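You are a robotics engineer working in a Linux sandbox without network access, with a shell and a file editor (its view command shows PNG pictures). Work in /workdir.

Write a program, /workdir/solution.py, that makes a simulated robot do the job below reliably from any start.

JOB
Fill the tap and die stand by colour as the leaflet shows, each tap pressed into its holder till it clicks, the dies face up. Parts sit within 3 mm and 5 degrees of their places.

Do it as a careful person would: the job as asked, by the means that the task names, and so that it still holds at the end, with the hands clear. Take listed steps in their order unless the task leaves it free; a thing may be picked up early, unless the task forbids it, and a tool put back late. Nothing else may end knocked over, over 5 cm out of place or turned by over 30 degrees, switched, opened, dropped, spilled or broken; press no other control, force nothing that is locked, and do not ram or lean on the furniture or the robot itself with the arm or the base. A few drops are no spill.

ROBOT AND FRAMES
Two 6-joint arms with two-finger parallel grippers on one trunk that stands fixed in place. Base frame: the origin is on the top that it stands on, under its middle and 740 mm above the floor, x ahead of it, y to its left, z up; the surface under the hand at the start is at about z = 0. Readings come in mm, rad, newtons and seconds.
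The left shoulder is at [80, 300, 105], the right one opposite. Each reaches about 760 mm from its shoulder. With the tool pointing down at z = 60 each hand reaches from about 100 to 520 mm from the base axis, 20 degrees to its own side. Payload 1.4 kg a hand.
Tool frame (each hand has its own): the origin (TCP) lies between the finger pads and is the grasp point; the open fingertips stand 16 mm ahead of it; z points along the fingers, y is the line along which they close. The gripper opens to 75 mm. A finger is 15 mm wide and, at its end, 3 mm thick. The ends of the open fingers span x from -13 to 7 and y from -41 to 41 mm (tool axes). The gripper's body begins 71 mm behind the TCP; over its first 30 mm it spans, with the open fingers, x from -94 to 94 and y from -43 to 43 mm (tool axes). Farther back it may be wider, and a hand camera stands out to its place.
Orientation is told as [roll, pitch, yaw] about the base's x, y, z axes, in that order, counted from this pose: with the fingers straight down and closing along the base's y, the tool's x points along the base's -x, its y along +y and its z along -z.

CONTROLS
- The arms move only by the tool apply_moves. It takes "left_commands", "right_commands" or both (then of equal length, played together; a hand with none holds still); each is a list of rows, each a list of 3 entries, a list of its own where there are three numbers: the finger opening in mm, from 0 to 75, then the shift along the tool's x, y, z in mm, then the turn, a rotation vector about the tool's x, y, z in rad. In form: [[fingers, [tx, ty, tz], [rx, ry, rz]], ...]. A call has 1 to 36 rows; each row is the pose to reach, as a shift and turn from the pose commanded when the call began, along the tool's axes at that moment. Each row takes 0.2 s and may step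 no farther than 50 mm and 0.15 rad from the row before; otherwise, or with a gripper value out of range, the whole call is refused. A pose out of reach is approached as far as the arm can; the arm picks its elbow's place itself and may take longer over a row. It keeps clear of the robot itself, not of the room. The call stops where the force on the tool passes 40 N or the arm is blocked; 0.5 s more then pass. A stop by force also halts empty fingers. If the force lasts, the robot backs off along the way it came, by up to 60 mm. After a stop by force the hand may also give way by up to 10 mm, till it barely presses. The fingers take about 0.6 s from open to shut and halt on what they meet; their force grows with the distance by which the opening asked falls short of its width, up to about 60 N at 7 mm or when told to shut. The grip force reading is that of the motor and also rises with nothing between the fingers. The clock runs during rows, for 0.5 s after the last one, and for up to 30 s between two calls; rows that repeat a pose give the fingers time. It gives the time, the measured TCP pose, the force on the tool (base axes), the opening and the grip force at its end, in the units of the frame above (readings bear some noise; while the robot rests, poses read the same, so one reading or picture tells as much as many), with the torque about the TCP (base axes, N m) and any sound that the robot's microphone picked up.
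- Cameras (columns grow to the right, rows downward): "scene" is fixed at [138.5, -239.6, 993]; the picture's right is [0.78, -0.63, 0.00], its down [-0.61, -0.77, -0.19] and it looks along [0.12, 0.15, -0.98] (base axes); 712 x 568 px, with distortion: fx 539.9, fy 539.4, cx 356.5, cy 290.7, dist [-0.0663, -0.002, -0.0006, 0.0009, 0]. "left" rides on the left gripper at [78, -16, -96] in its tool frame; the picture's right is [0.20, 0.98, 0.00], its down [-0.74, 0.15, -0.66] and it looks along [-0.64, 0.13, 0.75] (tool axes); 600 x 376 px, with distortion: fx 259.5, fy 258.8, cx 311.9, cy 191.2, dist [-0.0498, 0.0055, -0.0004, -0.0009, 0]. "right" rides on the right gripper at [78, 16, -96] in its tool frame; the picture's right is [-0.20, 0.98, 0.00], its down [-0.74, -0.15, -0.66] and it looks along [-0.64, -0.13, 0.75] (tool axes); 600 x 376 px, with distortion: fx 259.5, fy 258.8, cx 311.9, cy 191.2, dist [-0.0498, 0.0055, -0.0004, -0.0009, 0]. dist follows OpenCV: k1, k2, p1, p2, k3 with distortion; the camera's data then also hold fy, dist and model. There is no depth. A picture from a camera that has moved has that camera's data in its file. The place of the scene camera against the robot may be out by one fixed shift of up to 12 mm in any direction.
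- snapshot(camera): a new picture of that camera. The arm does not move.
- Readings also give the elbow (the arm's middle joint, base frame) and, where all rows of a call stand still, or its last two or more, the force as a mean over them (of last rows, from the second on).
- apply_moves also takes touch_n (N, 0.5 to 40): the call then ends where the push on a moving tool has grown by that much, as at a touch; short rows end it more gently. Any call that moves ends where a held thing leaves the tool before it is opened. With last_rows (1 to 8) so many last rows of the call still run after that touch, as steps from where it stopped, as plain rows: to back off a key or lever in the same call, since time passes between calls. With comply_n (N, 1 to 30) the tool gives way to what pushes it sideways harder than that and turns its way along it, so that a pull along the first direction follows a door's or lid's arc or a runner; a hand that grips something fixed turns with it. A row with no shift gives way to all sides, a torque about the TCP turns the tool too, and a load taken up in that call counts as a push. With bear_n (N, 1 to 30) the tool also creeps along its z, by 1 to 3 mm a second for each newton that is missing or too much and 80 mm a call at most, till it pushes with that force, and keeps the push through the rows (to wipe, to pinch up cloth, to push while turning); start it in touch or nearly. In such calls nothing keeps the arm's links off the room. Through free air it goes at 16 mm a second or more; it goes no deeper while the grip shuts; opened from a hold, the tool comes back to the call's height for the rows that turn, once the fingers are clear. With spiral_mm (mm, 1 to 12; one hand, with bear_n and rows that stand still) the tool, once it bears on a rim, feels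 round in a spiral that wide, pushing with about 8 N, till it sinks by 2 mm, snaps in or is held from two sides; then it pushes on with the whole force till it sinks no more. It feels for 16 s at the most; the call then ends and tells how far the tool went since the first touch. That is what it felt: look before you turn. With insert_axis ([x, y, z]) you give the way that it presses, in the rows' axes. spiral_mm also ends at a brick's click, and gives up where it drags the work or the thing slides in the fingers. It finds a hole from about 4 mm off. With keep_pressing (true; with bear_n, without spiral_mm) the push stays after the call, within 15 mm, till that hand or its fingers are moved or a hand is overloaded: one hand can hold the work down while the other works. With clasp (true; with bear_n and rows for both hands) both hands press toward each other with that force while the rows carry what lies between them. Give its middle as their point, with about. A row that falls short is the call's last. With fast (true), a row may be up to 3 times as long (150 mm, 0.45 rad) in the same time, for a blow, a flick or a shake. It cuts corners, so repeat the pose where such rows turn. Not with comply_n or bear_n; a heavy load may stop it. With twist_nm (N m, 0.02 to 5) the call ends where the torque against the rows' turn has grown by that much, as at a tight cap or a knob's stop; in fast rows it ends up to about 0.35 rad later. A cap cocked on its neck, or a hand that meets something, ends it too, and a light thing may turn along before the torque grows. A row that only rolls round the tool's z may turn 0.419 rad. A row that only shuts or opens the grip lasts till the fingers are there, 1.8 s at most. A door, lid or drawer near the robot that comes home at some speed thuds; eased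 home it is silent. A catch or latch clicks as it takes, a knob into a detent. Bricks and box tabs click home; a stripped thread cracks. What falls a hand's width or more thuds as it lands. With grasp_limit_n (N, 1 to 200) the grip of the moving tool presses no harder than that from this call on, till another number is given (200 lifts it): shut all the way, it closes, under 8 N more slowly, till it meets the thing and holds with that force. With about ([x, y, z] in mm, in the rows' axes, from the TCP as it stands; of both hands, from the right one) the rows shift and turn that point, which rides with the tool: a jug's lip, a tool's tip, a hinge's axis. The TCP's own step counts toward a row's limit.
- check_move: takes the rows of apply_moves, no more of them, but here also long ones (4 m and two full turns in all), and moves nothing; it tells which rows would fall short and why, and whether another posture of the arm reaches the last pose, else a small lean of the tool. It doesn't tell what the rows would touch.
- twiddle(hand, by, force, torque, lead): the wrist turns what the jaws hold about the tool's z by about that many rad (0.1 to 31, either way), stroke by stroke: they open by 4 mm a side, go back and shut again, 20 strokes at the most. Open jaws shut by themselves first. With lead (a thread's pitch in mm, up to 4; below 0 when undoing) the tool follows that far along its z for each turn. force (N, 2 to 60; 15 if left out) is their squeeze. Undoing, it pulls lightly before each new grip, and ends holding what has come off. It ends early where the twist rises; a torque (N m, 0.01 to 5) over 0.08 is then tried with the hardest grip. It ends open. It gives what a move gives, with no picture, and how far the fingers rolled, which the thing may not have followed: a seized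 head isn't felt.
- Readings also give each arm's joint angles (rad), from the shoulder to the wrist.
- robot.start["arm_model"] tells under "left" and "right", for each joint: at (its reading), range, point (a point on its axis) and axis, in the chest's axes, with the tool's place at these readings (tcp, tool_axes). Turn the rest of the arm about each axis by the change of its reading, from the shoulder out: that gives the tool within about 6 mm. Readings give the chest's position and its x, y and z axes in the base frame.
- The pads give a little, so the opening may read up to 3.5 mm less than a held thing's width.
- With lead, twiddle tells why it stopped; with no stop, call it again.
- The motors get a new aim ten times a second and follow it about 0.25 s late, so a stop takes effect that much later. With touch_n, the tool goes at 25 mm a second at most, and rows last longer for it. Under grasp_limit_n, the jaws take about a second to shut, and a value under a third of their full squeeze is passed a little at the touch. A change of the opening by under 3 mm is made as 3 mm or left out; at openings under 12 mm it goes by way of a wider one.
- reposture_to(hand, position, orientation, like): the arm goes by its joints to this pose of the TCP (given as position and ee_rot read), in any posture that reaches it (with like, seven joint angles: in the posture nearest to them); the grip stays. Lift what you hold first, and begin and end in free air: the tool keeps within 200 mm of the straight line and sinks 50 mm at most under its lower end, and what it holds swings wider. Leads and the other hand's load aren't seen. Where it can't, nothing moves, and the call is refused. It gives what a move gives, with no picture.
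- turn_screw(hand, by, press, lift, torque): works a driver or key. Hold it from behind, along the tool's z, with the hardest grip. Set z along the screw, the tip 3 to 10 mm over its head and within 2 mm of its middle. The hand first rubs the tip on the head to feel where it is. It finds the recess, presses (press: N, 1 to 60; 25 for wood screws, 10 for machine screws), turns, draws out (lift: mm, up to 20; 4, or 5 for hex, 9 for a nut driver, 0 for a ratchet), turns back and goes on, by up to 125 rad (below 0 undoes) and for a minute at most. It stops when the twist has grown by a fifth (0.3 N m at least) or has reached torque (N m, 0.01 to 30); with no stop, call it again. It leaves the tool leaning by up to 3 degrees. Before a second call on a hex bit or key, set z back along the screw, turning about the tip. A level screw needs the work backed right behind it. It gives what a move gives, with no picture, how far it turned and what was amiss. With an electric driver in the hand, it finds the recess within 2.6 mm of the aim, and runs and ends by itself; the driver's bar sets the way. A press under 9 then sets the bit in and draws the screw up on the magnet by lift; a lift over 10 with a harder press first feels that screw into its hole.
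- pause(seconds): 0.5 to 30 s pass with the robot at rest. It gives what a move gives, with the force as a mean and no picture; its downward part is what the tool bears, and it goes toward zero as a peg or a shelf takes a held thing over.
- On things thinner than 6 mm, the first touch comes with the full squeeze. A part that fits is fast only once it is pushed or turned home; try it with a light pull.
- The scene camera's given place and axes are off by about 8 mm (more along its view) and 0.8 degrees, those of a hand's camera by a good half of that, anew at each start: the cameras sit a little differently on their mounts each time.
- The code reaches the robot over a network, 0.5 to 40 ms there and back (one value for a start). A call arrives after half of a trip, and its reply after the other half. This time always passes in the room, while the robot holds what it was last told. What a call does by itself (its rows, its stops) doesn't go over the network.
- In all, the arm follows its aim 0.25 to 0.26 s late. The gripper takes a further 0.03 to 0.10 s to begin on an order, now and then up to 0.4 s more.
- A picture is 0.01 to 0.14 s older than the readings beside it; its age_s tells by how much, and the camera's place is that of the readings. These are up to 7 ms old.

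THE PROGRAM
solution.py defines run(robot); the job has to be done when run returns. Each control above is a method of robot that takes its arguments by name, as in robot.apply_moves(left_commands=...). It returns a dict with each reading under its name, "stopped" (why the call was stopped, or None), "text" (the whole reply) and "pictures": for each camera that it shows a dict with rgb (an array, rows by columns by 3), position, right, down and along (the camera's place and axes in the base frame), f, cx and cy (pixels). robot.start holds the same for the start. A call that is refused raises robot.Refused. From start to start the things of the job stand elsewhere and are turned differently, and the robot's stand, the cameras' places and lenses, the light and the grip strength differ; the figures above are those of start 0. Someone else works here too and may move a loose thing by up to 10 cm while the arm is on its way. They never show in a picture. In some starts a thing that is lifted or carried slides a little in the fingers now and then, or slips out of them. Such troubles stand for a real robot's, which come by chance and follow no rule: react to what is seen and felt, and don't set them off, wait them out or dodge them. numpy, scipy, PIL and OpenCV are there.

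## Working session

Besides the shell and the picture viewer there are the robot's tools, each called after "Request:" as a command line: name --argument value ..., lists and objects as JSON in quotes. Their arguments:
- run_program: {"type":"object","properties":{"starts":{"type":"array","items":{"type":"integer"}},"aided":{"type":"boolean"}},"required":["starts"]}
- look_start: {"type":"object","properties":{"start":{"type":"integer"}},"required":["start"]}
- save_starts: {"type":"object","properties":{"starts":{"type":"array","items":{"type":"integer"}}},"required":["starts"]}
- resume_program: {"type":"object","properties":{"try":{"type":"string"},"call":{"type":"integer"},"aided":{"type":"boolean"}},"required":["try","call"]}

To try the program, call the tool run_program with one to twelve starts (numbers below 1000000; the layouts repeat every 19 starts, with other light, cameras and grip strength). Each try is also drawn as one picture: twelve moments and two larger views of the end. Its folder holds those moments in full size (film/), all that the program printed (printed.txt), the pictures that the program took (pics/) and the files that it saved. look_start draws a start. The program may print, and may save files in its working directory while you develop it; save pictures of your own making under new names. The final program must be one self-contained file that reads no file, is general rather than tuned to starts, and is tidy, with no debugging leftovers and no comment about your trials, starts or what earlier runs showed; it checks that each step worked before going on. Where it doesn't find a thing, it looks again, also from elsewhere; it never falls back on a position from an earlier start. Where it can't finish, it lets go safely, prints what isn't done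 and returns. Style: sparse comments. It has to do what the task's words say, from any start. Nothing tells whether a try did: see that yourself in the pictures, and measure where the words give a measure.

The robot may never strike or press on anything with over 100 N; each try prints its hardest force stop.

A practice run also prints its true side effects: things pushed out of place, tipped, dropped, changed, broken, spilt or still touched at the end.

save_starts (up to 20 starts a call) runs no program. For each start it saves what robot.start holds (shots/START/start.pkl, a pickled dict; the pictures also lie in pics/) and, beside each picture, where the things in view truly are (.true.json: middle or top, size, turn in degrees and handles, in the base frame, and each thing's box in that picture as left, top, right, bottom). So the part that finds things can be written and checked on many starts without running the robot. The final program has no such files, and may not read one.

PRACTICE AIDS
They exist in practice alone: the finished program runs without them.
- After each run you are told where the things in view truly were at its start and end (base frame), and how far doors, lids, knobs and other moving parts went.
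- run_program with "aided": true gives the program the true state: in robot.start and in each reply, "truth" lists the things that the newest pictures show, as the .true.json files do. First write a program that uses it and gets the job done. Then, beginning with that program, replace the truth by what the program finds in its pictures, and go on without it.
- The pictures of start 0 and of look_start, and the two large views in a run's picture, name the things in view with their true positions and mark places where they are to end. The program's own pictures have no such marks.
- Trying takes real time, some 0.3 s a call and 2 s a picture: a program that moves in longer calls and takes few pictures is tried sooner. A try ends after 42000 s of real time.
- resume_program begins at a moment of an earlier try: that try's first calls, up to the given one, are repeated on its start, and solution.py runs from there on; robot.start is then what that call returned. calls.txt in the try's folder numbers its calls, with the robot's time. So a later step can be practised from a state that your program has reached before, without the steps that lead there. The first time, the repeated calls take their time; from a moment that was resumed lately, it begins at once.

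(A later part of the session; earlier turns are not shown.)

```bash
cd /workdir; cat src/c_arm.py src/d_space.py
```

```text
# ---------------------------------------------------------------- the arms

class Camera:
    """The fixed camera, with the error of its given pose."""

    def __init__(self):
        self.x = np.zeros(6)
        self.mean, self.info = np.zeros(6), np.diag(1 / np.array([0.012] * 3 + [9, 9, 14]) ** 2)

    def camera(self, state):
        return nudged(state, self.x)

    def sensitivity(self, state, p):
        return rigid_sensitivity(self.camera(state), p)


def rigid_sensitivity(T, p):
    """Turn, and shift at p, per turn and shift along the axes of T."""
    R = T[:3, :3]
    return np.block([[R, np.zeros((3, 3))], [cross(R.T, p - T[:3, 3]).T, R]])


class Hand:
    """Where a hand truly is: joint offsets, sag, backlash, the camera's seat and the base's lean, learnt from pictures."""
    SPREAD = np.array([0.03] * 6 + [0.002, 0.002, 0.01, 0.01, 0.01, 0.01] + [0.003] + [0.008] * 3 + [4, 4, 6] + [0.004, 0.007, 0.001, 1.5, 2, 1.5])

    def __init__(self, start, side):
        self.side = side
        self.chain, self.motors = (Chain(start["arm_model"][side], np.array(start["chest position"], float)) for _ in range(2))
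        self.mean, self.info = np.zeros(25), np.diag(1 / self.SPREAD ** 2)
        self.mean[[1, 20]] = 0.012, -0.018
        self.x = self.mean.copy()
        reading = pose(Rotation.from_euler("xyz", start[side + "_ee_rot"]).as_matrix() @ DOWN, start[side + "_position"])
        self.seat = inv(reading) @ View(start["pictures"][side]).T

    @property
    def x(self):
        return self._x

    @x.setter
    def x(self, x):
        base = flat(*self.chain.base)
        self._x, self.chain.lean = x, nudged(base, x[19:]) @ inv(base)

    @property
    def mount(self):
        return nudged(self.seat, self.x[13:19])

    def terms(self, q, way):
        weight = self.chain.weight(q)
        return np.c_[np.eye(6), np.diag(weight - (0, 4, 5, 0, 0, 0)), np.clip(weight / 0.05 - way, -1, 1)]

    def true_joints(self, q, way):
        return q + self.terms(q, way) @ self.x[:13]

    def camera(self, state):
        return self.chain.fk(self.true_joints(*state)) @ self.mount

    def sensitivity(self, state, p):
        T, points, axes = self.chain.links(self.true_joints(*state))
        joints = np.vstack([axes.T, cross(axes, p - points).T])
        return np.c_[joints @ self.terms(*state), rigid_sensitivity(T @ self.mount, p), rigid_sensitivity(flat(*self.chain.base), p)]

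    def fit_mount(self, views):
        """Finds the camera's seat from the fingers' outline in pictures, given as (view, gap)."""
        info, x = np.diag(1 / self.SPREAD[13:19] ** 2), np.zeros(6)
        for view, gap in views:
            keep, view.T, view.open = (view.T, view.open), nudged(self.seat, x), np.ones_like(view.open)
            cov = np.linalg.inv(info)
            reach = 3 * np.sqrt(cov[3, 3]) + 1
            shifts = np.vstack([disc(reach, 0.8) + UP * z * reach for z in (-1, -0.5, 0, 0.5, 1)]) @ view.T[:3, :3].T
            S = rigid_sensitivity(view.T, np.zeros(3))
            fit = Fit(view, Fingers(gap), best_shift(view, Fingers(gap), np.eye(4), shifts), S @ cov @ S.T * 4)
            if fit.support > 0.45:
                seen = inv(self.seat) @ inv(fit.T) @ view.T
                gain = S.T @ fit.info @ S
                x = np.linalg.solve(info + gain, info @ x + gain @ np.r_[rotvec(seen[:3, :3]), seen[:3, 3]])
                info = info + gain
            view.T, view.open = keep
        self.x[13:19] = self.mean[13:19] = x
        self.info[13:19, 13:19] = info

    def mask(self, view, gap):
        for hull in Fingers(gap).hulls():
            uv = np.clip(view.project(hull, self.mount), -2000, 2000)
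            cv2.fillConvexPoly(view.open, cv2.convexHull(uv.round().astype(np.int32)), 0)
        view.open = cv2.erode(view.open, np.ones((7, 7), np.uint8))


class Arm(Hand):
    """Moves one arm in joint space, leading each joint by its friction and by the load."""
    STIFFNESS = np.array([80, 80, 80, 10, 10, 10]) * 1e3
    FRICTION = np.array([6, 13, 17, 14, 12, 17]) * 1e-3
    BREAKAWAY = np.array([13, 33, 26, 25, 20, 18]) * 1e-3
    SCATTER = np.array([2.5, 4, 4.5, 2, 1.5, 2]) * 1e-3

    def __init__(self, robot, side):
        super().__init__(robot.start, side)
        self.robot, self.opening, self.load, self.clicked = robot, 75.0, None, False
        self.stick, self.kick = self.FRICTION.copy(), np.tile(self.BREAKAWAY, (2, 1))
        self.way, self.doubt = np.zeros(6), np.ones(6)
        self.read(robot.start)
        self.aim = self.q.copy()

    def read(self, reply):
        q = np.array(reply[self.side + "_joint angles"])[JOINTS]
        T = self.motors.fk(q)
        R = Rotation.from_euler("xyz", reply[self.side + "_ee_rot"]).as_matrix() @ DOWN
        w = 1 / np.array([0.15] * 3 + [8e-4] * 3)
        miss = np.r_[reply[self.side + "_position"] - T[:3, 3], rotvec(R @ T[:3, :3].T)] * w
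        A = self.motors.jacobian(q) * w[:, None]
        self.q = q + np.linalg.solve(A.T @ A + np.eye(6) / 7e-4 ** 2, A.T @ miss)
        self.gap, self.reply = reply[self.side + "_finger_gap"], reply
        self.clicked = self.clicked or "click" in reply.get("text", "").lower()
        remark(reply)  #D

    @property
    def posture(self):
        return self.true_joints(self.q, self.way)

    @property
    def T(self):
        return self.chain.fk(self.posture)

    def lookout(self, heading, radius, z, turn, tilt):
        heading, turn = -np.sign(self.chain.base[1]) * np.radians([heading, turn])
        p = self.chain.base + radius * np.array([np.cos(heading), np.sin(heading)])
        return pose(tool_rot(heading + turn, np.radians(tilt)), (*p, z))

    @property
    def parking(self):
        return self.lookout(-5, 190, 185, 0, 10)

    def readings_for(self, q):
        return q - self.terms(q, 0) @ self.x[:13]

    def spring(self, q, force, point):
        """The lead of the joints' aims that makes a point of the tool exert a force."""
        return self.chain.jacobian(q, point)[:3].T @ force / self.STIFFNESS

    def sag(self, q):
        return 0 if self.load is None else self.spring(q, UP * self.load[0], self.load[1])

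    def send(self, aims):
        limits = self.motors.limits
        aims = np.clip(aims, limits[:, 0] + 0.002, limits[:, 1] - 0.002)
        poses = [self.motors.fk(self.aim)]
        for T in map(self.motors.fk, aims):
            last = poses[-1]
            n = int(max(norm(T[:3, 3] - last[:3, 3]) / 48, norm(rotvec(T[:3, :3] @ last[:3, :3].T)) / 0.14)) + 1
            poses += [between(last, T, (i + 1) / n) for i in range(n)]
        for i in range(0, len(poses) - 1, 36):
            steps = [inv(poses[i]) @ T for T in poses[i + 1:i + 37]]
            rows = [[self.opening, D[:3, 3].tolist(), rotvec(D[:3, :3]).tolist()] for D in steps]
            self.read(self.robot.apply_moves(**{self.side + "_commands": rows}))
            if self.reply["stopped"] or "out of reach" in self.reply["text"]:
                self.aim, self.doubt = self.q + self.sag(self.q), np.ones(6)
                raise Snag("the arm was stopped")
        self.aim = aims[-1]

    def follow(self, path, free=True):
        """Leads the joints along a path of readings; in free air, what they then lack corrects the leads."""
        last = turn = self.q
        way, rub, aims = np.zeros(6), np.zeros(6), []
        for q in path:
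            moving, sign = np.abs(q - last) > 3e-4, np.sign(q - last)
            turn = np.where(moving & (sign * way < 0), last, turn)
            way, rub = np.where(moving, sign, way), np.where(moving, sign * self.stick, rub)
            last = np.where(moving, q, last)
            aims.append(last + rub + self.sag(q))
        self.send(aims + aims[-1:])
        moved = (self.q - turn) * way > 4e-3
        self.way = np.where(moved, way, self.way)
        if free:
            surplus = (self.aim - self.q - self.sag(self.q) - way * self.stick) * moved
            self.aim = self.aim - (0.3 + 0.55 * self.doubt) * surplus
            self.stick = np.clip(self.stick + 0.1 * np.clip(surplus * way, -0.01, 0.01), 0.5 * self.FRICTION, 1.7 * self.FRICTION)
            self.doubt = np.where(moved, 0.55 * self.doubt, self.doubt)

    def run(self, corners):
        """Goes through true postures along straight lines in joint space, easing into each."""
        last, path = self.q, []
        for q in map(self.readings_for, corners):
            length = max(np.abs(q - last).max() / 0.11, norm(self.chain.fk(last)[:3, 3] - self.chain.fk(q)[:3, 3]) / 32)
            f = np.linspace(0, 1, int(length * 1.25) + 3)[1:]
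            path += [last + (q - last) * x for x in 0.5 * f + 0.5 * np.sin(f * np.pi / 2)]
            last = q
        self.follow(path)

    def slide(self, T, step=12.0, free=True):
        """Goes to a true pose along a straight line, as far as it is within reach."""
        A = self.T
        n = int(max(norm(A[:3, 3] - T[:3, 3]) / step, norm(rotvec(A[:3, :3] @ T[:3, :3].T)) / 0.08)) + 1
        path = list(itertools.takewhile(lambda q: q is not None, (self.chain.ik(between(A, T, f)) for f in np.linspace(0, 1, n + 1))))
        if len(path) > 1:
            self.follow([self.q + self.readings_for(q) - self.readings_for(path[0]) for q in path[1:]], free)

    def pulse(self, step):
        """Brief pulls move joints by less than the jump with which they break loose under a steady one."""
        q, way = self.q, np.sign(step)
        rest, index = q + self.sag(q), ((way > 0).astype(int), np.arange(6))
        self.send([rest + way * self.kick[index] + step / 0.8, rest + step])
        gone = (self.q - q) * way
        lack = np.abs(step) - gone + 0.004 * (gone < 0.25 * np.abs(step))
        self.kick[index] += 0.7 * np.abs(way) * np.clip(lack, -0.01, 0.01)
        self.kick = np.clip(self.kick, 0.3 * self.BREAKAWAY, 2.2 * self.BREAKAWAY)
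        self.way = np.where(gone > 2e-3, way, self.way)

    def settle(self, point, goal, sideways, upward, along=UP, tries=5):
        """Brings a point of the tool near a goal, moving as few joints as will do; errors are measured across `along`."""
        W = np.array([[1, 0, -along[0] / along[2]], [0, 1, -along[1] / along[2]], [0, 0, sideways / upward]])
        for _ in range(tries):
            miss, J = W @ (goal - at(self.T, point)), W @ self.chain.jacobian(self.posture, point)[:3]
            if max(norm(miss[:2]), abs(miss[2])) < sideways:
                break
            choices = []
            for joints in (list(c) for n in (1, 2, 3) for c in itertools.combinations(range(5), n)):
                A, step = J[:, joints], np.zeros(6)
                step[joints] = np.linalg.solve(A.T @ A + np.eye(len(joints)) * 30 ** 2, A.T @ miss)
                scatter = ((A * self.SCATTER[joints]) ** 2).sum()
                choices.append((norm(miss - J @ step) ** 2 + norm(30 * step) ** 2 + 0.5 * scatter, step))
            step = min(choices, key=lambda c: c[0])[1]
            q = self.q  #D
            if np.abs(step).max() > 0.025:
                self.follow([self.q + step])
            else:
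                self.pulse(step)
            say("    pulse", miss, step * 1e3, (self.q - q) * 1e3)  #D

    def descent(self, point):
        """The way a point of the tool goes when the shoulder alone moves, per millimetre of height."""
        way = self.chain.jacobian(self.posture, point)[:3, 1]
        return way / way[2]

    def dip(self, point, z):
        """Lowers a point of the tool to a height by the shoulder alone; what it meets is touched lightly."""
        lever = self.chain.jacobian(self.posture, point)[2, 1]
        self.follow([self.q + np.eye(6)[1] * (z - at(self.T, point)[2]) / lever], free=False)

    def press(self, point, first, last):
        """Changes a downward push at a point of the tool smoothly between two forces."""
        forces = np.linspace(first, last, int(abs(last - first) / 3.5) + 2)[1:]
        self.send([self.q + self.spring(self.q, -UP * force, point) for force in np.r_[forces, last]])

    def grip(self, opening):
        self.opening = float(np.clip(opening, 0, 75))
        self.send([self.aim] * 2)

    def balls(self, Q, gap, held=None):
        """Spheres that cover the arm, for each true posture: the held part first, then fingers, hand and links."""
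        side = np.sign(self.seat[1, 3])
        hand = Fingers(gap).balls() + [(x, y, -82, 22) for x in (-73, -44, -15) for y in (-24, 0, 24)]
        hand += [(78, 16 * side, -96, 19), (48, 10 * side, -104, 14), (20, 5 * side, -108, 14), (-44, 0, -120, 38)]
        if held:
            shape, T = held
            hand = [(*at(T, p[:3]), p[3]) for p in cover(shape)] + hand
        P, frames, hand = self.chain.point, self.chain.frames(Q), np.array(hand, float)
        groups = [(5, at(self.chain.tool, hand[:, :3])), (3, P[4:5]), (2, np.linspace(P[3], P[2], 6))]
        centres = [p @ frames[j][:, :3, :3].transpose(0, 2, 1) + frames[j][:, None, :3, 3] for j, p in groups]
        return np.concatenate(centres, 1), np.r_[hand[:, 3], [40] * 7]

    def bones(self, Q):
        """The base column and the upper arm as capsules."""
        P, frames = self.chain.point, self.chain.frames(Q)
        shoulder, elbow = (frames[1][:, :3, :3] @ P[j] + frames[1][:, :3, 3] for j in (1, 2))
        return [(np.tile(P[0] * (1, 1, 0), (len(Q), 1)), shoulder, 52), (shoulder, elbow, 36)]


def cover(shape):
    balls = []
    for r, z0, z1 in shape.solids:
        size = min(r, (z1 - z0) / 2)
        turns = np.arange(8) * np.pi / 4 if r > size + 2 else [0]
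        balls += [((r - size) * np.cos(a), (r - size) * np.sin(a), z, size)
                  for z in np.linspace(z0 + size, z1 - size, int((z1 - z0) / 2 / size)) for a in turns]
    return balls


class Thing:
    """A shape at the place where it rests."""

    def __init__(self, shape, T):
        self.shape, self.T = shape, T


class Sighting:
    """A thing's pose as one picture gave it, relative to the camera."""
    FLOOR = np.array([0.004] * 3 + [0.5] * 3)

    def __init__(self, thing, fit):
        self.source, self.state, self.thing = fit.view.source, fit.view.state, thing
        self.relative = inv(fit.camera) @ fit.T
        if isinstance(thing.shape, Stand):
            self.info = np.linalg.inv(np.linalg.inv(fit.info + np.diag([1e-2] * 3 + [1e-4] * 3)) + np.diag(self.FLOOR ** 2))
        else:
            self.info = np.zeros((6, 6))
            self.info[3:, 3:] = np.linalg.inv(np.linalg.inv(fit.info[3:, 3:] * 0.5 + np.eye(3) * 1e-4) + np.eye(3) * 0.8 ** 2)


def adjust(sightings, rounds=5):
    """Refits the cameras' errors and the things' places on the bench to all sightings."""
    sources = list({id(s.source): s.source for s in sightings}.values())
    things = list({id(s.thing): s.thing for s in sightings}.values())
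    edges_at = np.cumsum([0] + [len(s.x) for s in sources] + [3] * len(things))
    span = {id(o): slice(a, b) for o, a, b in zip(sources + things, edges_at, edges_at[1:])}
    for turn in range(rounds):
        H, g = np.eye(edges_at[-1]) * 1e-6, np.zeros(edges_at[-1])
        for s in sources:
            i = span[id(s)]
            H[i, i] += s.info
            g[i] += s.info @ (s.x - s.mean)
        for s in sightings:
            seen, T = s.source.camera(s.state) @ s.relative, s.thing.T
            back = np.kron(np.eye(2), seen[:3, :3].T)
            e = back @ np.r_[rotvec(seen[:3, :3] @ T[:3, :3].T), seen[:3, 3] - T[:3, 3]]
            A = np.zeros((6, len(g)))
            A[:, span[id(s.source)]] = back @ s.source.sensitivity(s.state, seen[:3, 3])
            A[:, span[id(s.thing)]] = -back[:, [3, 4, 2]]
            s.miss, s.error = e, np.sqrt(e @ s.info @ e)
            W = s.info / (1 + (s.error / (4 + 30 * 0.3 ** turn * (rounds > 3))) ** 2)
            H += A.T @ W @ A
            g += A.T @ W @ e
        step = -np.linalg.solve(H, g)
        for s in sources:
            s.x = s.x + step[span[id(s)]]
        for t in things:
            dx, dy, yaw = step[span[id(t)]]
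            t.T = pose(rot(UP * yaw * isinstance(t.shape, Stand)) @ t.T[:3, :3], t.T[:3, 3] + (dx, dy, 0))


# ---------------------------------------------------------------- free space

class Ground:
    """Heights of whatever stands about unrecognised, from where pictures show bare bench."""
    CELL, TALL = 5.0, 400.0

    def __init__(self):
        self.grid = np.stack(np.meshgrid(np.arange(-60, 780, self.CELL), np.arange(-780, 660, self.CELL), indexing="ij"), -1)
        self.top, self.field = np.full(self.grid.shape[:2], self.TALL), None

    def carve(self, view):
        bare = cv2.morphologyEx((view.maps[TABLE] > 0.6).astype(np.uint8) & view.open, cv2.MORPH_OPEN, np.ones((5, 5), np.uint8))
        bare = cv2.erode(bare, np.ones((3, 3), np.uint8))
        for z in range(0, 150, 10):
            i, j = np.nonzero(self.top > z)
            P = np.c_[self.grid[i, j], np.full(len(i), z)]
            uv, d = view.project(P), P - view.eye
            ahead, far = d @ view.T[:3, 2], np.linalg.norm(d, axis=1)
            ok = view.sees(uv) & (ahead > 0.55 * far) & (-d[:, 2] > 0.35 * far) & (view.focal[0] > 0.42 * ahead)
            ok[ok] = bare[tuple(uv[ok].round().astype(int).T[::-1])] > 0
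            self.top[i[ok], j[ok]] = z
        self.field = None

    def explain(self, T, half, rounding, height=0):
        """Clears the footprint of something that is known by its shape."""
        inside = norm(np.maximum(np.abs((self.grid - T[:2, 3]) @ T[:2, :2]) - half, 0)) < rounding
        self.top[inside] = np.minimum(self.top[inside], height)
        self.field = None

    def near_bare(self, P, reach=35):
        far = ndimage.distance_transform_edt(ndimage.grey_closing(self.top, 3) > 0) * self.CELL
        return ndimage.map_coordinates(far, np.moveaxis((P[..., :2] - self.grid[0, 0]) / self.CELL, -1, 0), order=0, mode="nearest") < reach

    def distance(self, P):
        if self.field is None:
            top = ndimage.grey_closing(ndimage.grey_opening(self.top, 2), 3)
            # The tall things ahead are the leaflets, which lean back.
            for i in np.nonzero(self.grid[:, 0, 0] > 400)[0]:
                top[i] = np.where(top[i] < self.TALL, top[i], np.minimum(np.maximum(top[i - 1], 15) + 2.3 * self.CELL, top[i]))
            levels = np.arange(0, 300, self.CELL)
            self.field = (ndimage.distance_transform_edt(levels >= top[..., None]) * self.CELL - self.CELL / 2).astype(np.float32)
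        index = np.moveaxis((P - (*self.grid[0, 0], 0)) / self.CELL, -1, 0)
        return ndimage.map_coordinates(self.field, index, order=1, mode="nearest")


def box_distance(P, T, half, height):
    d = np.abs(at(inv(T), P) - UP * height / 2) - (*half, height / 2)
    return np.linalg.norm(np.maximum(d, 0), axis=-1) + np.minimum(d.max(-1), 0)


def part_distance(P, shape, T):
    local = at(inv(T), P)
    r, best = np.hypot(local[..., 0], local[..., 1]), np.inf
    for radius, z0, z1 in shape.solids:
        a, b = r - radius, np.abs(local[..., 2] - (z0 + z1) / 2) - (z1 - z0) / 2
        best = np.minimum(best, np.hypot(np.maximum(a, 0), np.maximum(b, 0)) + np.minimum(np.maximum(a, b), 0))
    return best


def line_distance(P, a, b):
    d = (b - a)[:, None]
    f = np.clip(((P - a[:, None]) * d).sum(-1) / (d * d).sum(-1), 0, 1)
    return np.linalg.norm(P - a[:, None] - f[..., None] * d, axis=-1)
```

```bash
cd /workdir; cat src/e_bench.py src/f_plan.py
```

```text
# ---------------------------------------------------------------- what is where

class Bench:
    """The robot's knowledge of the bench, kept up from its pictures."""
    RACK_HALF, RACK_HEIGHT = np.array([132.0, 21.0]), 28.0
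    # Look-out poses about an arm's base: inward heading, radius, height, turn, tilt, finger opening.
    LOOKOUTS = ((0, 280, 170, 0, 15, 75), (5, 200, 170, -50, 5, 55), (10, 150, 155, 0, -3, 75), (30, 240, 190, 0, 20, 30),
                (55, 190, 170, 50, 4, 75), (55, 270, 195, 0, 20, 10), (45, 320, 185, -50, 20, 45), (15, 300, 180, 50, 15, 75),
                (15, 200, 190, 0, 10, 75))

    def __init__(self, robot):
        self.robot, self.scene, self.ground = robot, Camera(), Ground()
        self.arms = [Arm(robot, side) for side in ("right", "left")]
        self.shapes = [kind(colour) for kind in (Die, Holder, Tap) for colour in range(4)]
        self.things, self.sightings, self.stand, self.rack = {}, [], None, None

    def picture(self, arm=None):
        name = arm.side if arm else "scene"
        view = View(self.robot.snapshot(camera=name)["pictures"][name])
        view.source, view.state, view.gap = (arm, (arm.q, arm.way), arm.gap) if arm else (self.scene, view.T, None)
        view.arms = [(other, other.posture, other.gap) for other in self.arms if other is not arm]
        return self.aimed(view)

    def aimed(self, view):
        """Gives a picture its camera's present estimate, and masks the robot in it."""
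        view.T = view.source.camera(view.state)
        view.open[:] = 1
        if view.source is not self.scene:
            view.source.mask(view, view.gap)
        for arm, q, gap in view.arms:
            centres, radii = arm.balls(q[None], gap)
            balls = list(zip(centres[0], radii)) + [(p, r) for a, b, r in arm.bones(q[None]) for p in np.linspace(a[0], b[0], 8)]
            for p, r in balls:
                if (p - view.eye) @ view.T[:3, 2] > 0.6 * np.linalg.norm(p - view.eye):
                    cv2.circle(view.open, view.project(p).round().astype(int).tolist(), int(r * view.scale(p)), 0, -1)
        return view

    def others(self, shape):
        return [(s, t.T) for s, t in self.things.items() if s is not shape]

    def match(self, view, shape, T, reach, spread=(0.005, 0.005, 0.005, 5, 5, 3), others=None):
        """Fits a shape to a picture within reach of the pose T."""
        others = self.others(shape) if others is None else others
        d = T[:3, 3] - view.eye
        if isinstance(shape, Part):
            if d @ view.T[:3, 2] < 0.5 * norm(d):
                return Fit(view, shape, T, spread, reaches=())
            if T[2, 2] > 0.9 and (isinstance(shape, Tap) or self.on_stand(T[:3, 3])):
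                others = others + [(Plinth, flat(*T[:2, 3]))]
        if reach:
            step = np.clip(1.6 / view.scale(T[:3, 3]), reach / 20, reach / 2)
            T = best_shift(view, shape, T, disc(reach, step), others)
        back = np.kron(np.eye(2), T[:3, :3].T)
        return Fit(view, shape, T, back @ np.diag(np.square(spread)) @ back.T, others, (4, 3, 2))

    @staticmethod
    def sure(fit):
        return fit.support > 0.5 and fit.count > {Stand: 60, Die: 24, Holder: 26, Tap: 15}[type(fit.shape)] * (0.4 if fit.support > 0.85 else 1)

    def sight_stand(self, view, reach, others=()):
        fit = self.match(view, self.stand.shape, self.stand.T, reach, [0.02] * 3 + [6] * 3, self.others(None) + list(others))
        if self.sure(fit):
            self.sightings.append(Sighting(self.stand, fit))
            return fit

    def look(self, arm, held=None):
        """Takes a picture with a hand's camera, and learns from all that it shows."""
        view = self.picture(arm)
        carried = [(held[0], arm.T @ held[1])] if held else []
        self.sightings = [s for s in self.sightings if s.source is not arm or np.abs(s.state[0] - arm.q).max() > 0.07]
        self.sight_stand(view, 6, carried)
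        for shape, thing in self.things.items():
            if view.scale(thing.T[:3, 3]) > 0.9 and not self.on_stand(thing.T[:3, 3]) and thing.T[2, 2] > 0.99:
                fit = self.match(view, shape, thing.T, 7, others=self.others(shape) + carried)
                if self.sure(fit):
                    self.sightings.append(Sighting(thing, fit))
        adjust(self.sightings, 1)
        self.ground.carve(self.aimed(view))
        return view

    def merit(self, views, shape, T, reach):
        """How strongly the pictures speak for a part at T, and where they put it."""
        total, weights, sum_p = 0.0, 1e-6, T[:3, 3] * 1e-6
        for view in views:
            size = view.scale(T[:3, 3])
            if size < 0.42 or not view.sees(view.project(at(T, UP * shape.height / 2))):
                continue
            fit = self.match(view, shape, T, reach)
            weight = fit.shown * min(size, 1.2)
            total += weight * np.clip(fit.support - 0.45, -0.1, 1)
            if self.sure(fit):
                weights, sum_p = weights + weight ** 2, sum_p + weight ** 2 * fit.T[:3, 3]
        return total, shifted(T, (sum_p / weights - T[:3, 3]) * (1, 1, 0))

    def discover(self, views, shape, reach=8):
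        """Searches pictures for a part that stands anywhere on the bench or in the rack."""
        guesses, allowed = [], self.ground.near_bare(FIELD)
        for view in views:
            for p in spots(view, *shape.spot, allowed=allowed):
                fit = self.match(view, shape, flat(p[0], p[1], shape.rest), 12)
                if fit.support > 0.4:
                    guesses.append((fit.count, flat(*fit.T[:2, 3], shape.rest)))
        tried = []
        for count, T in sorted(guesses, key=lambda g: -g[0]):
            if len(tried) < 5 and all(np.linalg.norm(T[:3, 3] - t[:3, 3]) > 12 for _, t in tried):
                tried.append(self.merit(views, shape, T, reach))
        merit, T = max(tried, key=lambda t: t[0], default=(0, None))
        self.log = [(round(m, 2), t[:2, 3].round()) for m, t in tried]  #D
        if merit > 0.15:
            self.things[shape] = Thing(shape, T)
        return merit > 0.15

    def calibrate(self, views, reach):
        self.sightings = []
        for view in views:
            self.aimed(view)
            if not self.sight_stand(view, min(reach, 25)) and view.first:
                self.sightings.append(Sighting(self.stand, view.first))
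            wide = view.source is not self.scene and view.source is not self.arms[0]
            for thing in self.things.values():
                if view.scale(thing.T[:3, 3]) > 0.42:
                    fit = self.match(view, thing.shape, thing.T, reach if wide else min(reach, 10))
                    if self.sure(fit):
                        self.sightings.append(Sighting(thing, fit))
        adjust(self.sightings)
        for view in views:
            self.aimed(view)

    def chart(self, views):
        self.ground = Ground()
        for view in views:
            self.ground.carve(view)

    def explain(self):
        """Takes what is known by its shape out of the height map."""
        taps = np.array([t.T[:2, 3] for s, t in self.things.items() if isinstance(s, Tap)])
        if self.rack is None and len(taps) == 4:
            along = np.linalg.svd(taps - taps.mean(0))[2][0]
            self.rack = flat(*taps.mean(0), 0, np.arctan2(along[1], along[0]))
        if self.rack is not None:
            self.ground.explain(self.rack, self.RACK_HALF, 12)
        self.ground.explain(self.stand.T, Stand.half, 12)
        self.ground.explain(self.stand.T, Stand.half + (-45, 30), 10, 10)
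        for arm in self.arms:
            self.ground.explain(flat(*arm.chain.base), (40, 100), 10, 10)
            self.ground.explain(flat(*arm.chain.base), 0, 125, 10)
        for shape, thing in self.things.items():
            for z in np.linspace(0, shape.height, 5):
                self.ground.explain(flat(*at(thing.T, UP * z)[:2]), 0, shape.radius + 12)

    def home(self, shape):
        """Where a part belongs."""
        return flat(*at(self.stand.T, shape.place))

    def on_stand(self, p):
        return (np.abs(at(inv(self.stand.T), p)[:2]) < Stand.half).all()

    def survey(self):
        """Looks round from above both bases, learns the cameras' errors, and finds stand and parts."""
        views = []
        for arm in self.arms[::-1]:
            for i, lookout in enumerate(self.LOOKOUTS):
                arm.opening = lookout[5]
                arm.run([arm.chain.ik(arm.lookout(*lookout[:5]))])
                views += [self.picture(source) for source in [arm] + [None] * (i in (2, 5, 8))]
        for arm in self.arms:
            arm.fit_mount([(view, view.gap) for view in views if view.source is arm])
        stand = Stand()
        for view in views:
            fit = find_stand(self.aimed(view), stand)
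            view.first = fit if fit and self.sure(fit) else None
        fits = [view.first for view in views if view.first]
        if not fits:
            return False
        middle = min(fits, key=lambda f: sum(np.linalg.norm(f.T[:3, 3] - g.T[:3, 3]) for g in fits)).T
        self.stand = Thing(stand, flat(*middle[:2, 3], 0, np.arctan2(middle[1, 0], middle[0, 0])))
        adjust([Sighting(self.stand, fit) for fit in fits if np.linalg.norm(fit.T[:3, 3] - middle[:3, 3]) < 90])
        self.calibrate(views, 12)
        trusted = [view for view in views if view.source is not self.arms[1]]
        self.chart(trusted)
        for shape in self.shapes:
            self.discover(trusted[::2], shape)
        self.calibrate(views, 35)
        self.calibrate(views, 10)
        self.chart(views)
        for shape in self.shapes:
            self.things.pop(shape, None)
            self.discover(views, shape)
        self.calibrate(views, 6)
        self.chart(views)
        self.explain()
        self.views = views  #D
        return True


# ---------------------------------------------------------------- planning

class Move:
    """One way to carry a part: the arm, its grasp and the part's pose in the hand, and where the part is put."""

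    def __init__(self, cost, arm, grasp, held, target):
        self.cost, self.arm, self.grasp, self.held, self.target = cost, arm, grasp, held, target


def opening(shape, spare=22):
    return min(2 * shape.radius + spare, 75)


def backed(T, distance):
    return shifted(T, -distance * T[:3, 2])


class Planner:
    TILTS = np.radians([-30, -20, -10, 0, 10, 20, 27, 34, 40, 45, 50])
    TURNS = np.radians([0] + [s * a for a in range(12, 121, 12) for s in (1, -1)])
    APPROACH, HOVER = 45.0, 14.0

    def __init__(self, bench):
        self.bench, self.random = bench, np.random.default_rng(0)

    def clearance(self, arm, Q, gap, held=None, skip=(), onto=None):
        """For each posture, the distances to things around and to what lies beneath; at a grasp, the other arm is parked."""
        bench = self.bench
        C, r = arm.balls(Q, gap, held)
        near = np.minimum(bench.ground.distance(C), norm(C[..., :2]) - 55)
        for shape, thing in bench.things.items():
            if shape not in skip:
                close = (norm(C[..., :2] - thing.T[:2, 3]) < shape.height + 90) & (C[..., 2] < 240)
                near[close] = np.minimum(near[close], part_distance(C[close], shape, thing.T))
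        if bench.rack is not None:
            near = np.minimum(near, box_distance(C, bench.rack, bench.RACK_HALF, bench.RACK_HEIGHT))
        for a, b, radius in arm.bones(Q):
            near[:, :-7] = np.minimum(near[:, :-7], line_distance(C[:, :-7], a, b) - radius + 6)
        for other in bench.arms:
            if other is not arm:
                q = other.chain.ik(other.parking) if onto else other.posture
                centres, radii = other.balls(q[None], 75)
                for p, radius in zip(centres[0, -11:], radii[-11:] + 12):
                    near = np.minimum(near, norm(C - p) - radius)
                near = np.minimum(near, norm(C - at(other.chain.fk(q), (-25, 0, -35))) - 85)
                for a, b, radius in other.bones(q[None]):
                    near = np.minimum(near, line_distance(C, a, b) - radius)
        table, stand = C[..., 2] + (0 if onto else -30), box_distance(C, bench.stand.T, Stand.half, Stand.height)
        if onto:
            (stand if onto == "stand" else table)[:, :-20] += 15
        return (near - r).min(1), (np.minimum(table, stand) - r).min(1)

    def costs(self, arm, lines, gap, skip, onto):
        """What each line of tool poses costs: infinite where it is out of reach or touches something."""
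        costs, reached, Q = np.full(len(lines), np.inf), [], []
        for i, line in enumerate(lines):
            postures = list(itertools.takewhile(lambda q: q is not None, map(arm.chain.ik, line)))
            margin = min(map(arm.chain.margin, postures)) if len(postures) == len(line) else 0
            if margin > 0.06:
                q = postures[0]
                costs[i] = 10 * np.exp(-margin / 0.08) + 0.8 * q[5] ** 2 + 2 * (q[4] - np.pi / 2) ** 2 + 4 * np.exp(-q[2] / 0.25)
                reached.append(i)
                Q += postures
        if reached:
            clear = np.minimum(*self.clearance(arm, np.array(Q), gap, None, skip, onto)).reshape(len(reached), -1).min(1)
            costs[reached] += np.where(clear > 1, 50 * np.exp(-np.maximum(clear, 0) / 5), np.inf)
        return costs

    def lift(self, shape, T):
        """How far a part has to rise to be free of its seat."""
        seated = self.bench.on_stand(T[:3, 3]) or isinstance(shape, Tap) and T[2, 2] > 0.7
        return shape.depth + self.HOVER if seated else self.HOVER

    def line(self, shape, T, G):
        """The tool's poses round a grasp G of a part at T: there, on the way in, and lifted."""
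        raised = shifted(G, UP * self.lift(shape, T))
        return [G, raised, backed(G, self.APPROACH / 3), backed(G, self.APPROACH * 2 / 3), backed(G, self.APPROACH)]

    def best_line(self, arm, shape, T, poses):
        skip = [s for s in self.bench.shapes if s is shape]
        onto = "stand" if self.bench.on_stand(T[:3, 3]) else "table"
        costs = self.costs(arm, [self.line(shape, T, G) for G in poses], opening(shape), skip, onto)
        return costs.min(), poses[costs.argmin()]

    def headings(self, arm, T):
        d = T[:2, 3] - arm.chain.base
        return np.arctan2(d[1], d[0]) + self.TURNS

    def grasps(self, arm, shape, T, tilts=TILTS):
        """The best grasp for each tilt."""
        if norm(T[:2, 3] - arm.chain.base) > 720:
            return
        for tilt in tilts:
            pad, z = shape.hold(tilt)
            poses = [pose(R, at(T, UP * z) - R @ pad) for R in (tool_rot(yaw, tilt) for yaw in self.headings(arm, T))]
            cost, G = self.best_line(arm, shape, T, poses)
            if np.isfinite(cost):
                yield cost + 2 * (tilt - 0.2) ** 2, G

    def placing(self, arm, shape, held, target):
        """The best tool pose that puts a held part upright on the target."""
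        axis = held[:3, 2]
        tilt = np.arctan2(-axis[0], -axis[2])
        R = tool_rot(0, tilt)
        R = turn_onto(R @ axis, UP) @ R
        poses = [pose(M, target[:3, 3] - M @ held[:3, 3]) for M in (rot(UP * yaw) @ R for yaw in self.headings(arm, target))]
        cost, G = self.best_line(arm, shape, target, poses)
        return cost + 14 * tilt ** 2 * self.bench.on_stand(target[:3, 3]), G

    def direct(self, shape, T, target, arms=None):
        best = Move(np.inf, None, None, None, target)
        for arm in arms or self.bench.arms:
            if norm(target[:2, 3] - arm.chain.base) < 680:
                for cost, G in sorted(self.grasps(arm, shape, T), key=lambda g: g[0]):
                    if cost < best.cost:
                        cost += self.placing(arm, shape, inv(G) @ T, target)[0]
                        if cost < best.cost:
                            best = Move(cost, arm, G, inv(G) @ T, target)
        return best

    def free_spots(self, shape, count=6):
        """Clear places on the bench between the arms, where a part can be set down for a new grasp."""
        bench = self.bench
        P = np.mgrid[90:480:15, -330:260:15, 20:21].reshape(3, -1).T.astype(float)
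        room = np.minimum(bench.ground.distance(P), box_distance(P, bench.stand.T, Stand.half, Stand.height))
        if bench.rack is not None:
            room = np.minimum(room, box_distance(P, bench.rack, bench.RACK_HALF, bench.RACK_HEIGHT) - 10)
        for other, T in bench.others(shape):
            room = np.minimum(room, part_distance(P, other, T))
        reach = np.array([norm(P[:, :2] - arm.chain.base) for arm in bench.arms])
        merit = np.minimum(room, 75) - 0.15 * np.maximum(reach - 400, 0).sum(0) - 0.5 * np.maximum(220 - reach, 0).sum(0)
        spots = []
        for p in P[np.argsort(-merit)][np.sort(-merit) < 0][:400]:
            if len(spots) < count and all(norm(p[:2] - s[:2, 3]) > 50 for s in spots):
                spots.append(flat(*p[:2]))
        return [s for s in spots if room[np.argmin(norm(P[:, :2] - s[:2, 3]))] > shape.radius + 12]

    def choose(self, shape):
        """The next move for a part: home if that is safe, else to a place from which it is."""
        T, home = self.bench.things[shape].T, self.bench.home(shape)
        best = self.direct(shape, T, home)
        if best.cost > 9 and not isinstance(shape, Tap):
            for spot in self.free_spots(shape):
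                onward = self.direct(shape, spot, home).cost + 4
                if onward < best.cost:
                    move = self.direct(shape, T, spot)
                    move.cost += onward
                    best = min(best, move, key=lambda m: m.cost)
        return best if np.isfinite(best.cost) else None

    def vantages(self, arm, point, slopes, distances, turns=(0, 20, -20, 45, -45)):
        """Clear tool poses from which an arm's camera sees a point."""
        d = point[:2] - arm.chain.base
        for distance, slope, turn in itertools.product(distances, np.radians(slopes), np.radians(turns)):
            heading = np.arctan2(d[1], d[0]) + turn
            R, ray = tool_rot(heading, 1.2 - slope), rot(UP * heading) @ (np.cos(slope), 0, -np.sin(slope))
            T = pose(R, point - distance * ray - R @ arm.mount[:3, 3])
            q = arm.chain.ik(T)
            if arm.chain.margin(q) > 0.1 and np.min(self.clearance(arm, q[None], 75)) > 22:
                yield T

    def route(self, arm, goal, gap, held=None):
        """Corner postures of a clear way to a goal posture, or None."""
        start = arm.posture
        ends = np.array(self.clearance(arm, np.array([start, goal]), gap, held)) - 2
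        levers = np.array([420, 420, 330, 230, 190, 100])

        def shortfall(corners):
            lengths = norm(np.diff(corners, axis=0) * levers)
            marks = np.r_[0, np.cumsum(lengths)]
            s = np.linspace(0, marks[-1], int(marks[-1] / 14) + 2)
            Q = np.array([np.interp(s, marks, q) for q in corners.T]).T
            wanted = np.minimum(np.minimum(ends[:, :1] + 0.12 * s, ends[:, 1:] + 0.12 * (marks[-1] - s)), 24)
            clear = np.array(self.clearance(arm, Q, gap, held))
            return (wanted - clear).max() + 100 * (clear[0].min() < min(3, ends[0].min()))

        best = np.array([start, goal])
        worst = shortfall(best)
        for spread, count in ((0.15, 1), (0.3, 1), (0.2, 2), (0.4, 2), (0.5, 1), (0.6, 2)):
            if worst <= 0:
                break
            f = np.sort(self.random.uniform(-0.1, 1.1, (300, count, 1)).clip(0, 1), 1)
            vias = start + (goal - start) * f + self.random.normal(0, spread, (300, count, 6)) * (0.4, 1, 1, 1, 0.4, 0.6)
            vias = np.clip(vias, arm.chain.limits[:, 0] + 0.1, arm.chain.limits[:, 1] - 0.1)
            roomy = np.minimum(*self.clearance(arm, vias.reshape(-1, 6), gap, held)).reshape(300, -1).min(1) > 20
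            ways = [np.vstack([start, via, goal]) for via in vias[roomy]]
            for way in sorted(ways, key=lambda w: norm(np.diff(w, axis=0) * levers).sum())[:40]:
                miss = shortfall(way)
                if miss < worst:
                    best, worst = way, miss
                if worst <= 0:
                    break
        self.worst = worst  #D
        return best[1:] if worst < 14 else None
```

```bash
cd /workdir; cat src/g_job.py
```

```text
# ---------------------------------------------------------------- the job

class Job:
    def __init__(self, robot):
        self.bench = Bench(robot)
        self.planner = Planner(self.bench)
        self.arm = self.held = self.witness = None
        self.done = set()

    def other(self, arm):
        return self.bench.arms[arm is self.bench.arms[0]]

    def travel(self, arm, T):
        goal = arm.chain.ik(T)
        corners = None if goal is None else self.planner.route(arm, goal, arm.gap, self.held if arm is self.arm else None)
        if corners is None:
            raise Snag("no clear way")
        arm.run(corners)

    def park(self, arm):
        if norm(arm.parking[:3, 3] - arm.T[:3, 3]) > 30:
            self.travel(arm, arm.parking)

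    def visit(self, arm, poses):
        """Takes an empty hand to the first of some poses that it can get to."""
        for T in itertools.islice(poses, 3):
            corners = self.planner.route(arm, arm.chain.ik(T), 75)
            if corners is not None:
                arm.opening = 75
                arm.run(corners)
                return True
        return False

    # ------------------------------------------------------------ seeing

    def spot(self, arm, shape, reach):
        """Where a hand's camera sees a part that should be at its known place."""
        bench = self.bench
        view, T = bench.look(arm), bench.things[shape].T
        fit = bench.match(view, shape, T, reach, (0.005, 0.005, 0.005, 4, 4, 0.6 if isinstance(shape, Tap) else 2))
        say("  spot", round(fit.support, 2), round(fit.count), fit.T[:3, 3] - T[:3, 3])  #D
        show(view, [(shape, fit.T)], "spot")  #D
        if not bench.sure(fit):
            return None
        if norm(fit.T[:2, 3] - T[:2, 3]) > 5:
            bench.things[shape] = Thing(shape, shifted(T, (fit.T[:3, 3] - T[:3, 3]) * (1, 1, 0)))
        return shifted(T, fit.T[:3, 3] - T[:3, 3])

    def search(self, shape, near):
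        """Looks for a part round the place where it was last, then over the whole bench."""
        bench, views = self.bench, []
        bench.things.pop(shape, None)
        arms = sorted(bench.arms, key=lambda arm: norm(near[:2] - arm.chain.base))
        stops = [(arm, self.planner.vantages(arm, near * (1, 1, 0), (65, 55, 45), (270, 330))) for arm in arms]
        stops += [(arm, [arm.lookout(*lookout[:5])]) for arm in arms for lookout in bench.LOOKOUTS]
        for i, (arm, poses) in enumerate(stops):
            self.park(self.other(arm))
            if self.visit(arm, poses):
                views += [bench.look(arm)] + ([bench.picture()] if i % 4 == 1 else [])
                if bench.discover(views[-5:], shape):
                    say("  found", bench.things[shape].T[:3, 3], bench.log)  #D
                    return
        raise Snag("the part is nowhere to be seen")

    def in_hand(self, view):
        """The held part's pose; it can only shift and turn in the plane of the pads."""
        arm, (shape, held) = self.arm, self.held
        pad = shape.hold(0)[0]
        G = arm.T @ pose(None, pad)

        def fit(T, shift, turn):
            S = np.kron(np.eye(2), T[:3, :3].T) @ rigid_sensitivity(G, T[:3, 3])
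            return Fit(view, shape, T, S @ np.diag(np.square([0.01, turn, 0.01, shift, 0.5, shift])) @ S.T, (), (4, 3, 2))

        best = stayed = fit(arm.T @ held, 0.8, 0.012)
        if stayed.support < 0.85:
            for turn in (0, 0.12, -0.12, 0.25, -0.25, 0.4, -0.4):
                T = G @ pose(rot([0, turn, 0])) @ inv(G) @ arm.T @ held
                slid = fit(best_shift(view, shape, T, disc(12, 1.0)[:, [0, 2, 1]] @ G[:3, :3].T), 3, 0.08)
                if slid.count > best.count + 0.2 * stayed.count * (best is stayed) and self.bench.sure(slid):
                    best = slid
        D = inv(arm.T) @ best.T  #D
        say("  in hand" if best is stayed else "  SLID", round(best.support, 2), round(best.count), D[:3, 3] - held[:3, 3], rotvec(D[:3, :3] @ held[:3, :3].T) * 1e3)  #D
        if best is not stayed:
            self.held = shape, inv(arm.T) @ best.T
        return inv(arm.T) @ best.T if self.bench.sure(best) else held

    def sight_seat(self):
        """From one picture: the middle of the seat's rim, and the held part's pose."""
        bench, arm, shape = self.bench, self.arm, self.held[0]
        view = bench.look(arm, self.held)
        held = self.in_hand(view)
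        carried = [(shape, arm.T @ held)]
        fit = bench.match(view, bench.stand.shape, bench.stand.T, 0, [0.005] * 3 + [2, 2, 1.5], bench.others(None) + carried)
        stand = fit.T if fit.support > 0.6 and fit.count > 15 else bench.stand.T
        rim = at(stand, shape.place + UP * shape.depth)
        items = [(bench.stand.shape, stand)]  #D
        say("  stand", round(fit.support, 2), round(fit.count), rim - at(bench.stand.T, shape.place + UP * shape.depth))  #D
        if isinstance(shape, Tap):
            holder = bench.shapes[4 + shape.colour]
            seat = stand @ flat(*holder.place)
            fit = bench.match(view, holder, seat, 0, (0.01, 0.01, 0.01, 0.8, 0.8, 0.4), bench.others(holder) + carried)
            say("  holder", round(fit.support, 2), round(fit.count), at(fit.T, UP * holder.height) - rim)  #D
            seat = fit.T if bench.sure(fit) else seat
            items.append((holder, seat))  #D
            rim = at(seat, UP * holder.height)
            if self.witness:
                held = self.second_sight(holder, seat, held, view.eye)
        show(view, [(shape, arm.T @ held)] + items, "seat")  #D
        compare(shape, arm.T @ held, rim)  #D
        return rim, held

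    def second_sight(self, holder, seat, held, eye):
        """The other hand's camera tells what the carrying hand's cannot: how far away the tap is from it."""
        bench, shape, T = self.bench, self.held[0], self.arm.T @ held
        view = bench.picture(self.witness)
        fit = bench.match(view, holder, seat, 6, (0.003, 0.003, 0.003, 3, 3, 2), bench.others(holder) + [(shape, T)])
        say("  witness holder", round(fit.support, 2), round(fit.count), fit.T[:3, 3] - seat[:3, 3])  #D
        if not bench.sure(fit):
            return held
        view.T = shifted(view.T, seat[:3, 3] - fit.T[:3, 3])
        ring = UP * shape.ring
        ray, across = unit(at(T, ring) - eye), self.arm.T[:3, 1]
        axes = T[:3, :3].T @ np.c_[ray, across]
        S = np.c_[np.r_[0, 0, 0, 3 * axes[:, 0]], 0.02 * np.r_[axes[:, 1], cross(ring, axes[:, 1])]]
        start = best_shift(view, shape, T, np.linspace(-7, 7, 15)[:, None] * ray, bench.others(shape))
        fit = Fit(view, shape, start, S @ S.T + np.diag(np.square([0.002] * 3 + [0.1, 0.1, 0.6])), bench.others(shape), (3, 2, 2))
        say("  witness tap", round(fit.support, 2), round(fit.count), fit.T[:3, 3] - T[:3, 3])  #D
        show(view, [(shape, fit.T), (holder, seat)], "witness")  #D
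        if fit.support < 0.5 or fit.count < 10:
            return held
        shift = ray * ((at(fit.T, ring) - at(T, ring)) @ ray)
        return inv(self.arm.T) @ shifted(fit.T, at(T, ring) + shift - at(fit.T, ring))

    def seated(self, view, shape):
        """Whether a picture shows a part in its place; None where it cannot tell."""
        bench = self.bench
        fit = bench.match(view, bench.stand.shape, bench.stand.T, 0, [0.005] * 3 + [2, 2, 1.5])
        home = (fit.T if fit.support > 0.6 and fit.count > 15 else bench.stand.T) @ flat(*shape.place)
        lean = 0.05 if isinstance(shape, Die) else 0.015
        fit = bench.match(view, shape, home, 3, (lean, lean, 0.005, 1.5, 1.5, 1.5))
        miss, tilt = fit.T[:3, 3] - home[:3, 3], angle(fit.T[:3, 2], home[:3, 2])
        say("  seated?", round(fit.support, 2), round(fit.count), round(fit.shown, 2), miss, round(tilt, 1))  #D
        show(view, [(shape, fit.T)], "seated")  #D
        if fit.shown < 0.3:
            return None
        return bool(fit.support > 0.45 and norm(miss[:2]) < 3 and abs(miss[2]) < 3 and tilt < 3.2)

    # ------------------------------------------------------------ handling

    def pick(self, shape, move):
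        bench, arm = self.bench, move.arm
        self.park(self.other(arm))
        arm.opening = opening(shape)
        self.travel(arm, backed(move.grasp, Planner.APPROACH))
        T = self.spot(arm, shape, 20)
        if T is None:
            self.search(shape, bench.things[shape].T[:3, 3])
        if T is None or norm((move.grasp @ move.held - T)[:2, 3]) > 8:
            raise Snag("the part is not where it was")
        pad = shape.hold(0)[0]
        for back in (14, 0):
            G = T @ inv(move.held)
            arm.slide(backed(G, back))
            if not back:
                arm.settle(pad, at(G, pad), 1.6, 1.3)
                say("  at grasp", at(inv(arm.T), at(G, pad)) - pad)  #D
            seen = self.spot(arm, shape, 6)
            T = T if seen is None else seen
        arm.grip(0)
        say("  gap", arm.gap, arm.reply[arm.side + "_gripper_force"])  #D
        if not -4.5 < arm.gap - 2 * shape.radius < 2:
            arm.grip(opening(shape))
            arm.slide(backed(arm.T, Planner.APPROACH))
            raise Snag("the grasp missed")
        held = inv(arm.T) @ T
        point = at(inv(held), pad) * UP
        R = turn_onto(held[:3, 2], held[:3, 2] * (1, 0, 1)) @ held[:3, :3]
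        self.arm, self.held = arm, (shape, pose(R, at(held, point) * (1, 0, 1) - R @ point))
        del bench.things[shape]
        self.done.discard(shape)
        view = bench.look(arm, self.held)
        self.held = shape, self.in_hand(view)
        show(view, [(shape, arm.T @ self.held[1])], "gripped")  #D
        arm.load = shape.weight, at(self.held[1], UP * shape.height / 2)
        arm.doubt = np.maximum(arm.doubt, 0.4)
        arm.slide(shifted(arm.T, UP * self.planner.lift(shape, T)), 8)

    def holding(self):
        return self.held is not None and self.arm.gap > 2 * self.held[0].solids[0][0] - 6

    def put(self, target):
        bench, arm, (shape, held) = self.bench, self.arm, self.held
        cost, G = self.planner.placing(arm, shape, held, target)
        if not np.isfinite(cost):
            raise Snag("no way to set the part down")
        self.travel(arm, shifted(G, UP * self.planner.lift(shape, target)))
        if bench.on_stand(target[:3, 3]):
            self.insert()
        else:
            foot = held[:3, 3]
            arm.slide(shifted(G, UP * 5))
            for z in (-2, -6):
                arm.dip(foot, z)
            target = flat(*at(arm.T, foot)[:2])
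        self.let_go(target)

    def let_go(self, T):
        arm, shape = self.arm, self.held[0]
        self.held = self.witness = arm.load = None
        arm.follow([arm.q], free=False)
        arm.grip(opening(shape))
        arm.doubt = np.maximum(arm.doubt, 0.4)
        self.bench.things[shape] = Thing(shape, T)
        arm.slide(backed(arm.T, Planner.APPROACH))

    def upright(self, held, p):
        """The tool's pose, turned as little as need be, that holds the part upright with its foot at p."""
        R = turn_onto(self.arm.T[:3, :3] @ held[:3, 2], UP) @ self.arm.T[:3, :3]
        return pose(R, p - R @ held[:3, 3])

    def align(self, offset):
        """Brings the part's foot just over its seat, by sight."""
        arm = self.arm
        for turn in range(6):
            rim, held = self.sight_seat()
            foot = held[:3, 3]
            along = arm.descent(foot)
            goal = rim + offset + 4.5 * along
            miss, tilt = goal - at(arm.T, foot), angle((arm.T @ held)[:3, 2], UP)
            aside = norm(miss - along * miss[2])
            say("  miss", miss - along * miss[2], miss[2], "tilt", round(tilt, 1))  #D
            if turn == 5 or aside < 0.6 + 0.12 * turn and abs(miss[2]) < 3.5 and tilt < 2.5:
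                return rim, held
            if norm(miss) > 6 or tilt > 2:
                arm.slide(self.upright(held, goal + UP))
            arm.settle(foot, goal, 0.5, 2.5, along)

    def insert(self):
        arm, shape = self.arm, self.held[0]
        if isinstance(shape, Tap):
            other, own = self.other(arm), unit((arm.T @ arm.mount)[:2, 2])
            poses = self.planner.vantages(other, self.bench.home(shape)[:3, 3] + UP * 45, (38, 48), (230, 290, 360, 450))
            if self.visit(other, (T for T in poses if abs(unit((T @ other.mount)[:2, 2]) @ own) < 0.8)):
                self.witness = other
        ahead = unit((arm.T @ arm.mount)[:3, 2] * (1, 1, 0))
        for forward, sideways in ((0, 0), (0, 0), (-1.5, 0), (1.5, 0), (0, 1.5), (0, -1.5), (-3, 0), (3, 0)):
            rim, held = self.align(forward * ahead + sideways * cross(UP, ahead))
            foot = held[:3, 3]
            if self.enter(rim, foot):
                break
            arm.follow([arm.q], free=False)
            arm.slide(shifted(arm.T, UP * (rim[2] + 7 - at(arm.T, foot)[2])))
        else:
            raise Snag("the part does not go in")
        if isinstance(shape, Die):
            return
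        for depth in (12, 19, 24, 24):
            arm.slide(self.upright(held, rim - UP * depth), 4, free=False)
            say("  sink", depth, at(arm.T, foot) - rim, "lag", (arm.aim - arm.q) * 1e3, arm.reply[arm.side + "_force"], arm.clicked)  #D
            if depth > 20 and at(arm.T, foot)[2] < rim[2] - 17:
                break
        if isinstance(shape, Tap):
            self.click(rim, foot)

    def enter(self, rim, foot):
        """Lowers the part, and tells whether it went past the rim."""
        arm, shape = self.arm, self.held[0]
        enough = 2.4 if isinstance(shape, Die) else 4.5
        for z in (-5, -9, -12):
            arm.dip(foot, rim[2] + z)
            say("  lower", z, at(arm.T, foot) - rim, "lag", (arm.aim - arm.q) * 1e3, arm.reply[arm.side + "_force"])  #D
            if z < -5 and at(arm.T, foot)[2] < rim[2] - enough:
                return True
        if not isinstance(shape, Die):
            arm.press(foot, 0, 7)
            say("  nudge", at(arm.T, foot) - rim)  #D
        self.sight_seat()  #D
        return at(arm.T, foot)[2] < rim[2] - enough - 1

    def click(self, rim, foot):
        arm, force = self.arm, 0
        arm.clicked = False
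        for more in (10, 16, 22, 27, 32, 36):
            arm.press(foot, force, more)
            force = more
            say("  press", force, at(arm.T, foot) - rim, "tilt", round(angle((arm.T @ self.held[1])[:3, 2], UP), 1), arm.reply[arm.side + "_force"], arm.clicked)  #D
            truth(self.held[0])  #D
            if arm.clicked:
                break
        arm.press(foot, force, 0)

    def fill(self, shape):
        bench = self.bench
        for attempt in range(4):
            try:
                if shape not in bench.things:
                    self.search(shape, bench.stand.T[:3, 3])
                bench.explain()
                move = self.planner.choose(shape)
                if move is None:
                    return
                say(shape.name, move.arm.side, describe(move.grasp), round(move.cost, 1), move.target[:3, 3])  #D
                self.pick(shape, move)
                self.put(move.target)
                truth(shape)  #D
                if bench.on_stand(move.target[:3, 3]):
                    self.seated(bench.look(move.arm), shape)
                    self.done.add(shape)
                    return
            except Snag as snag:
                say("SNAG", snag)  #D
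                if self.held:
                    raise
```

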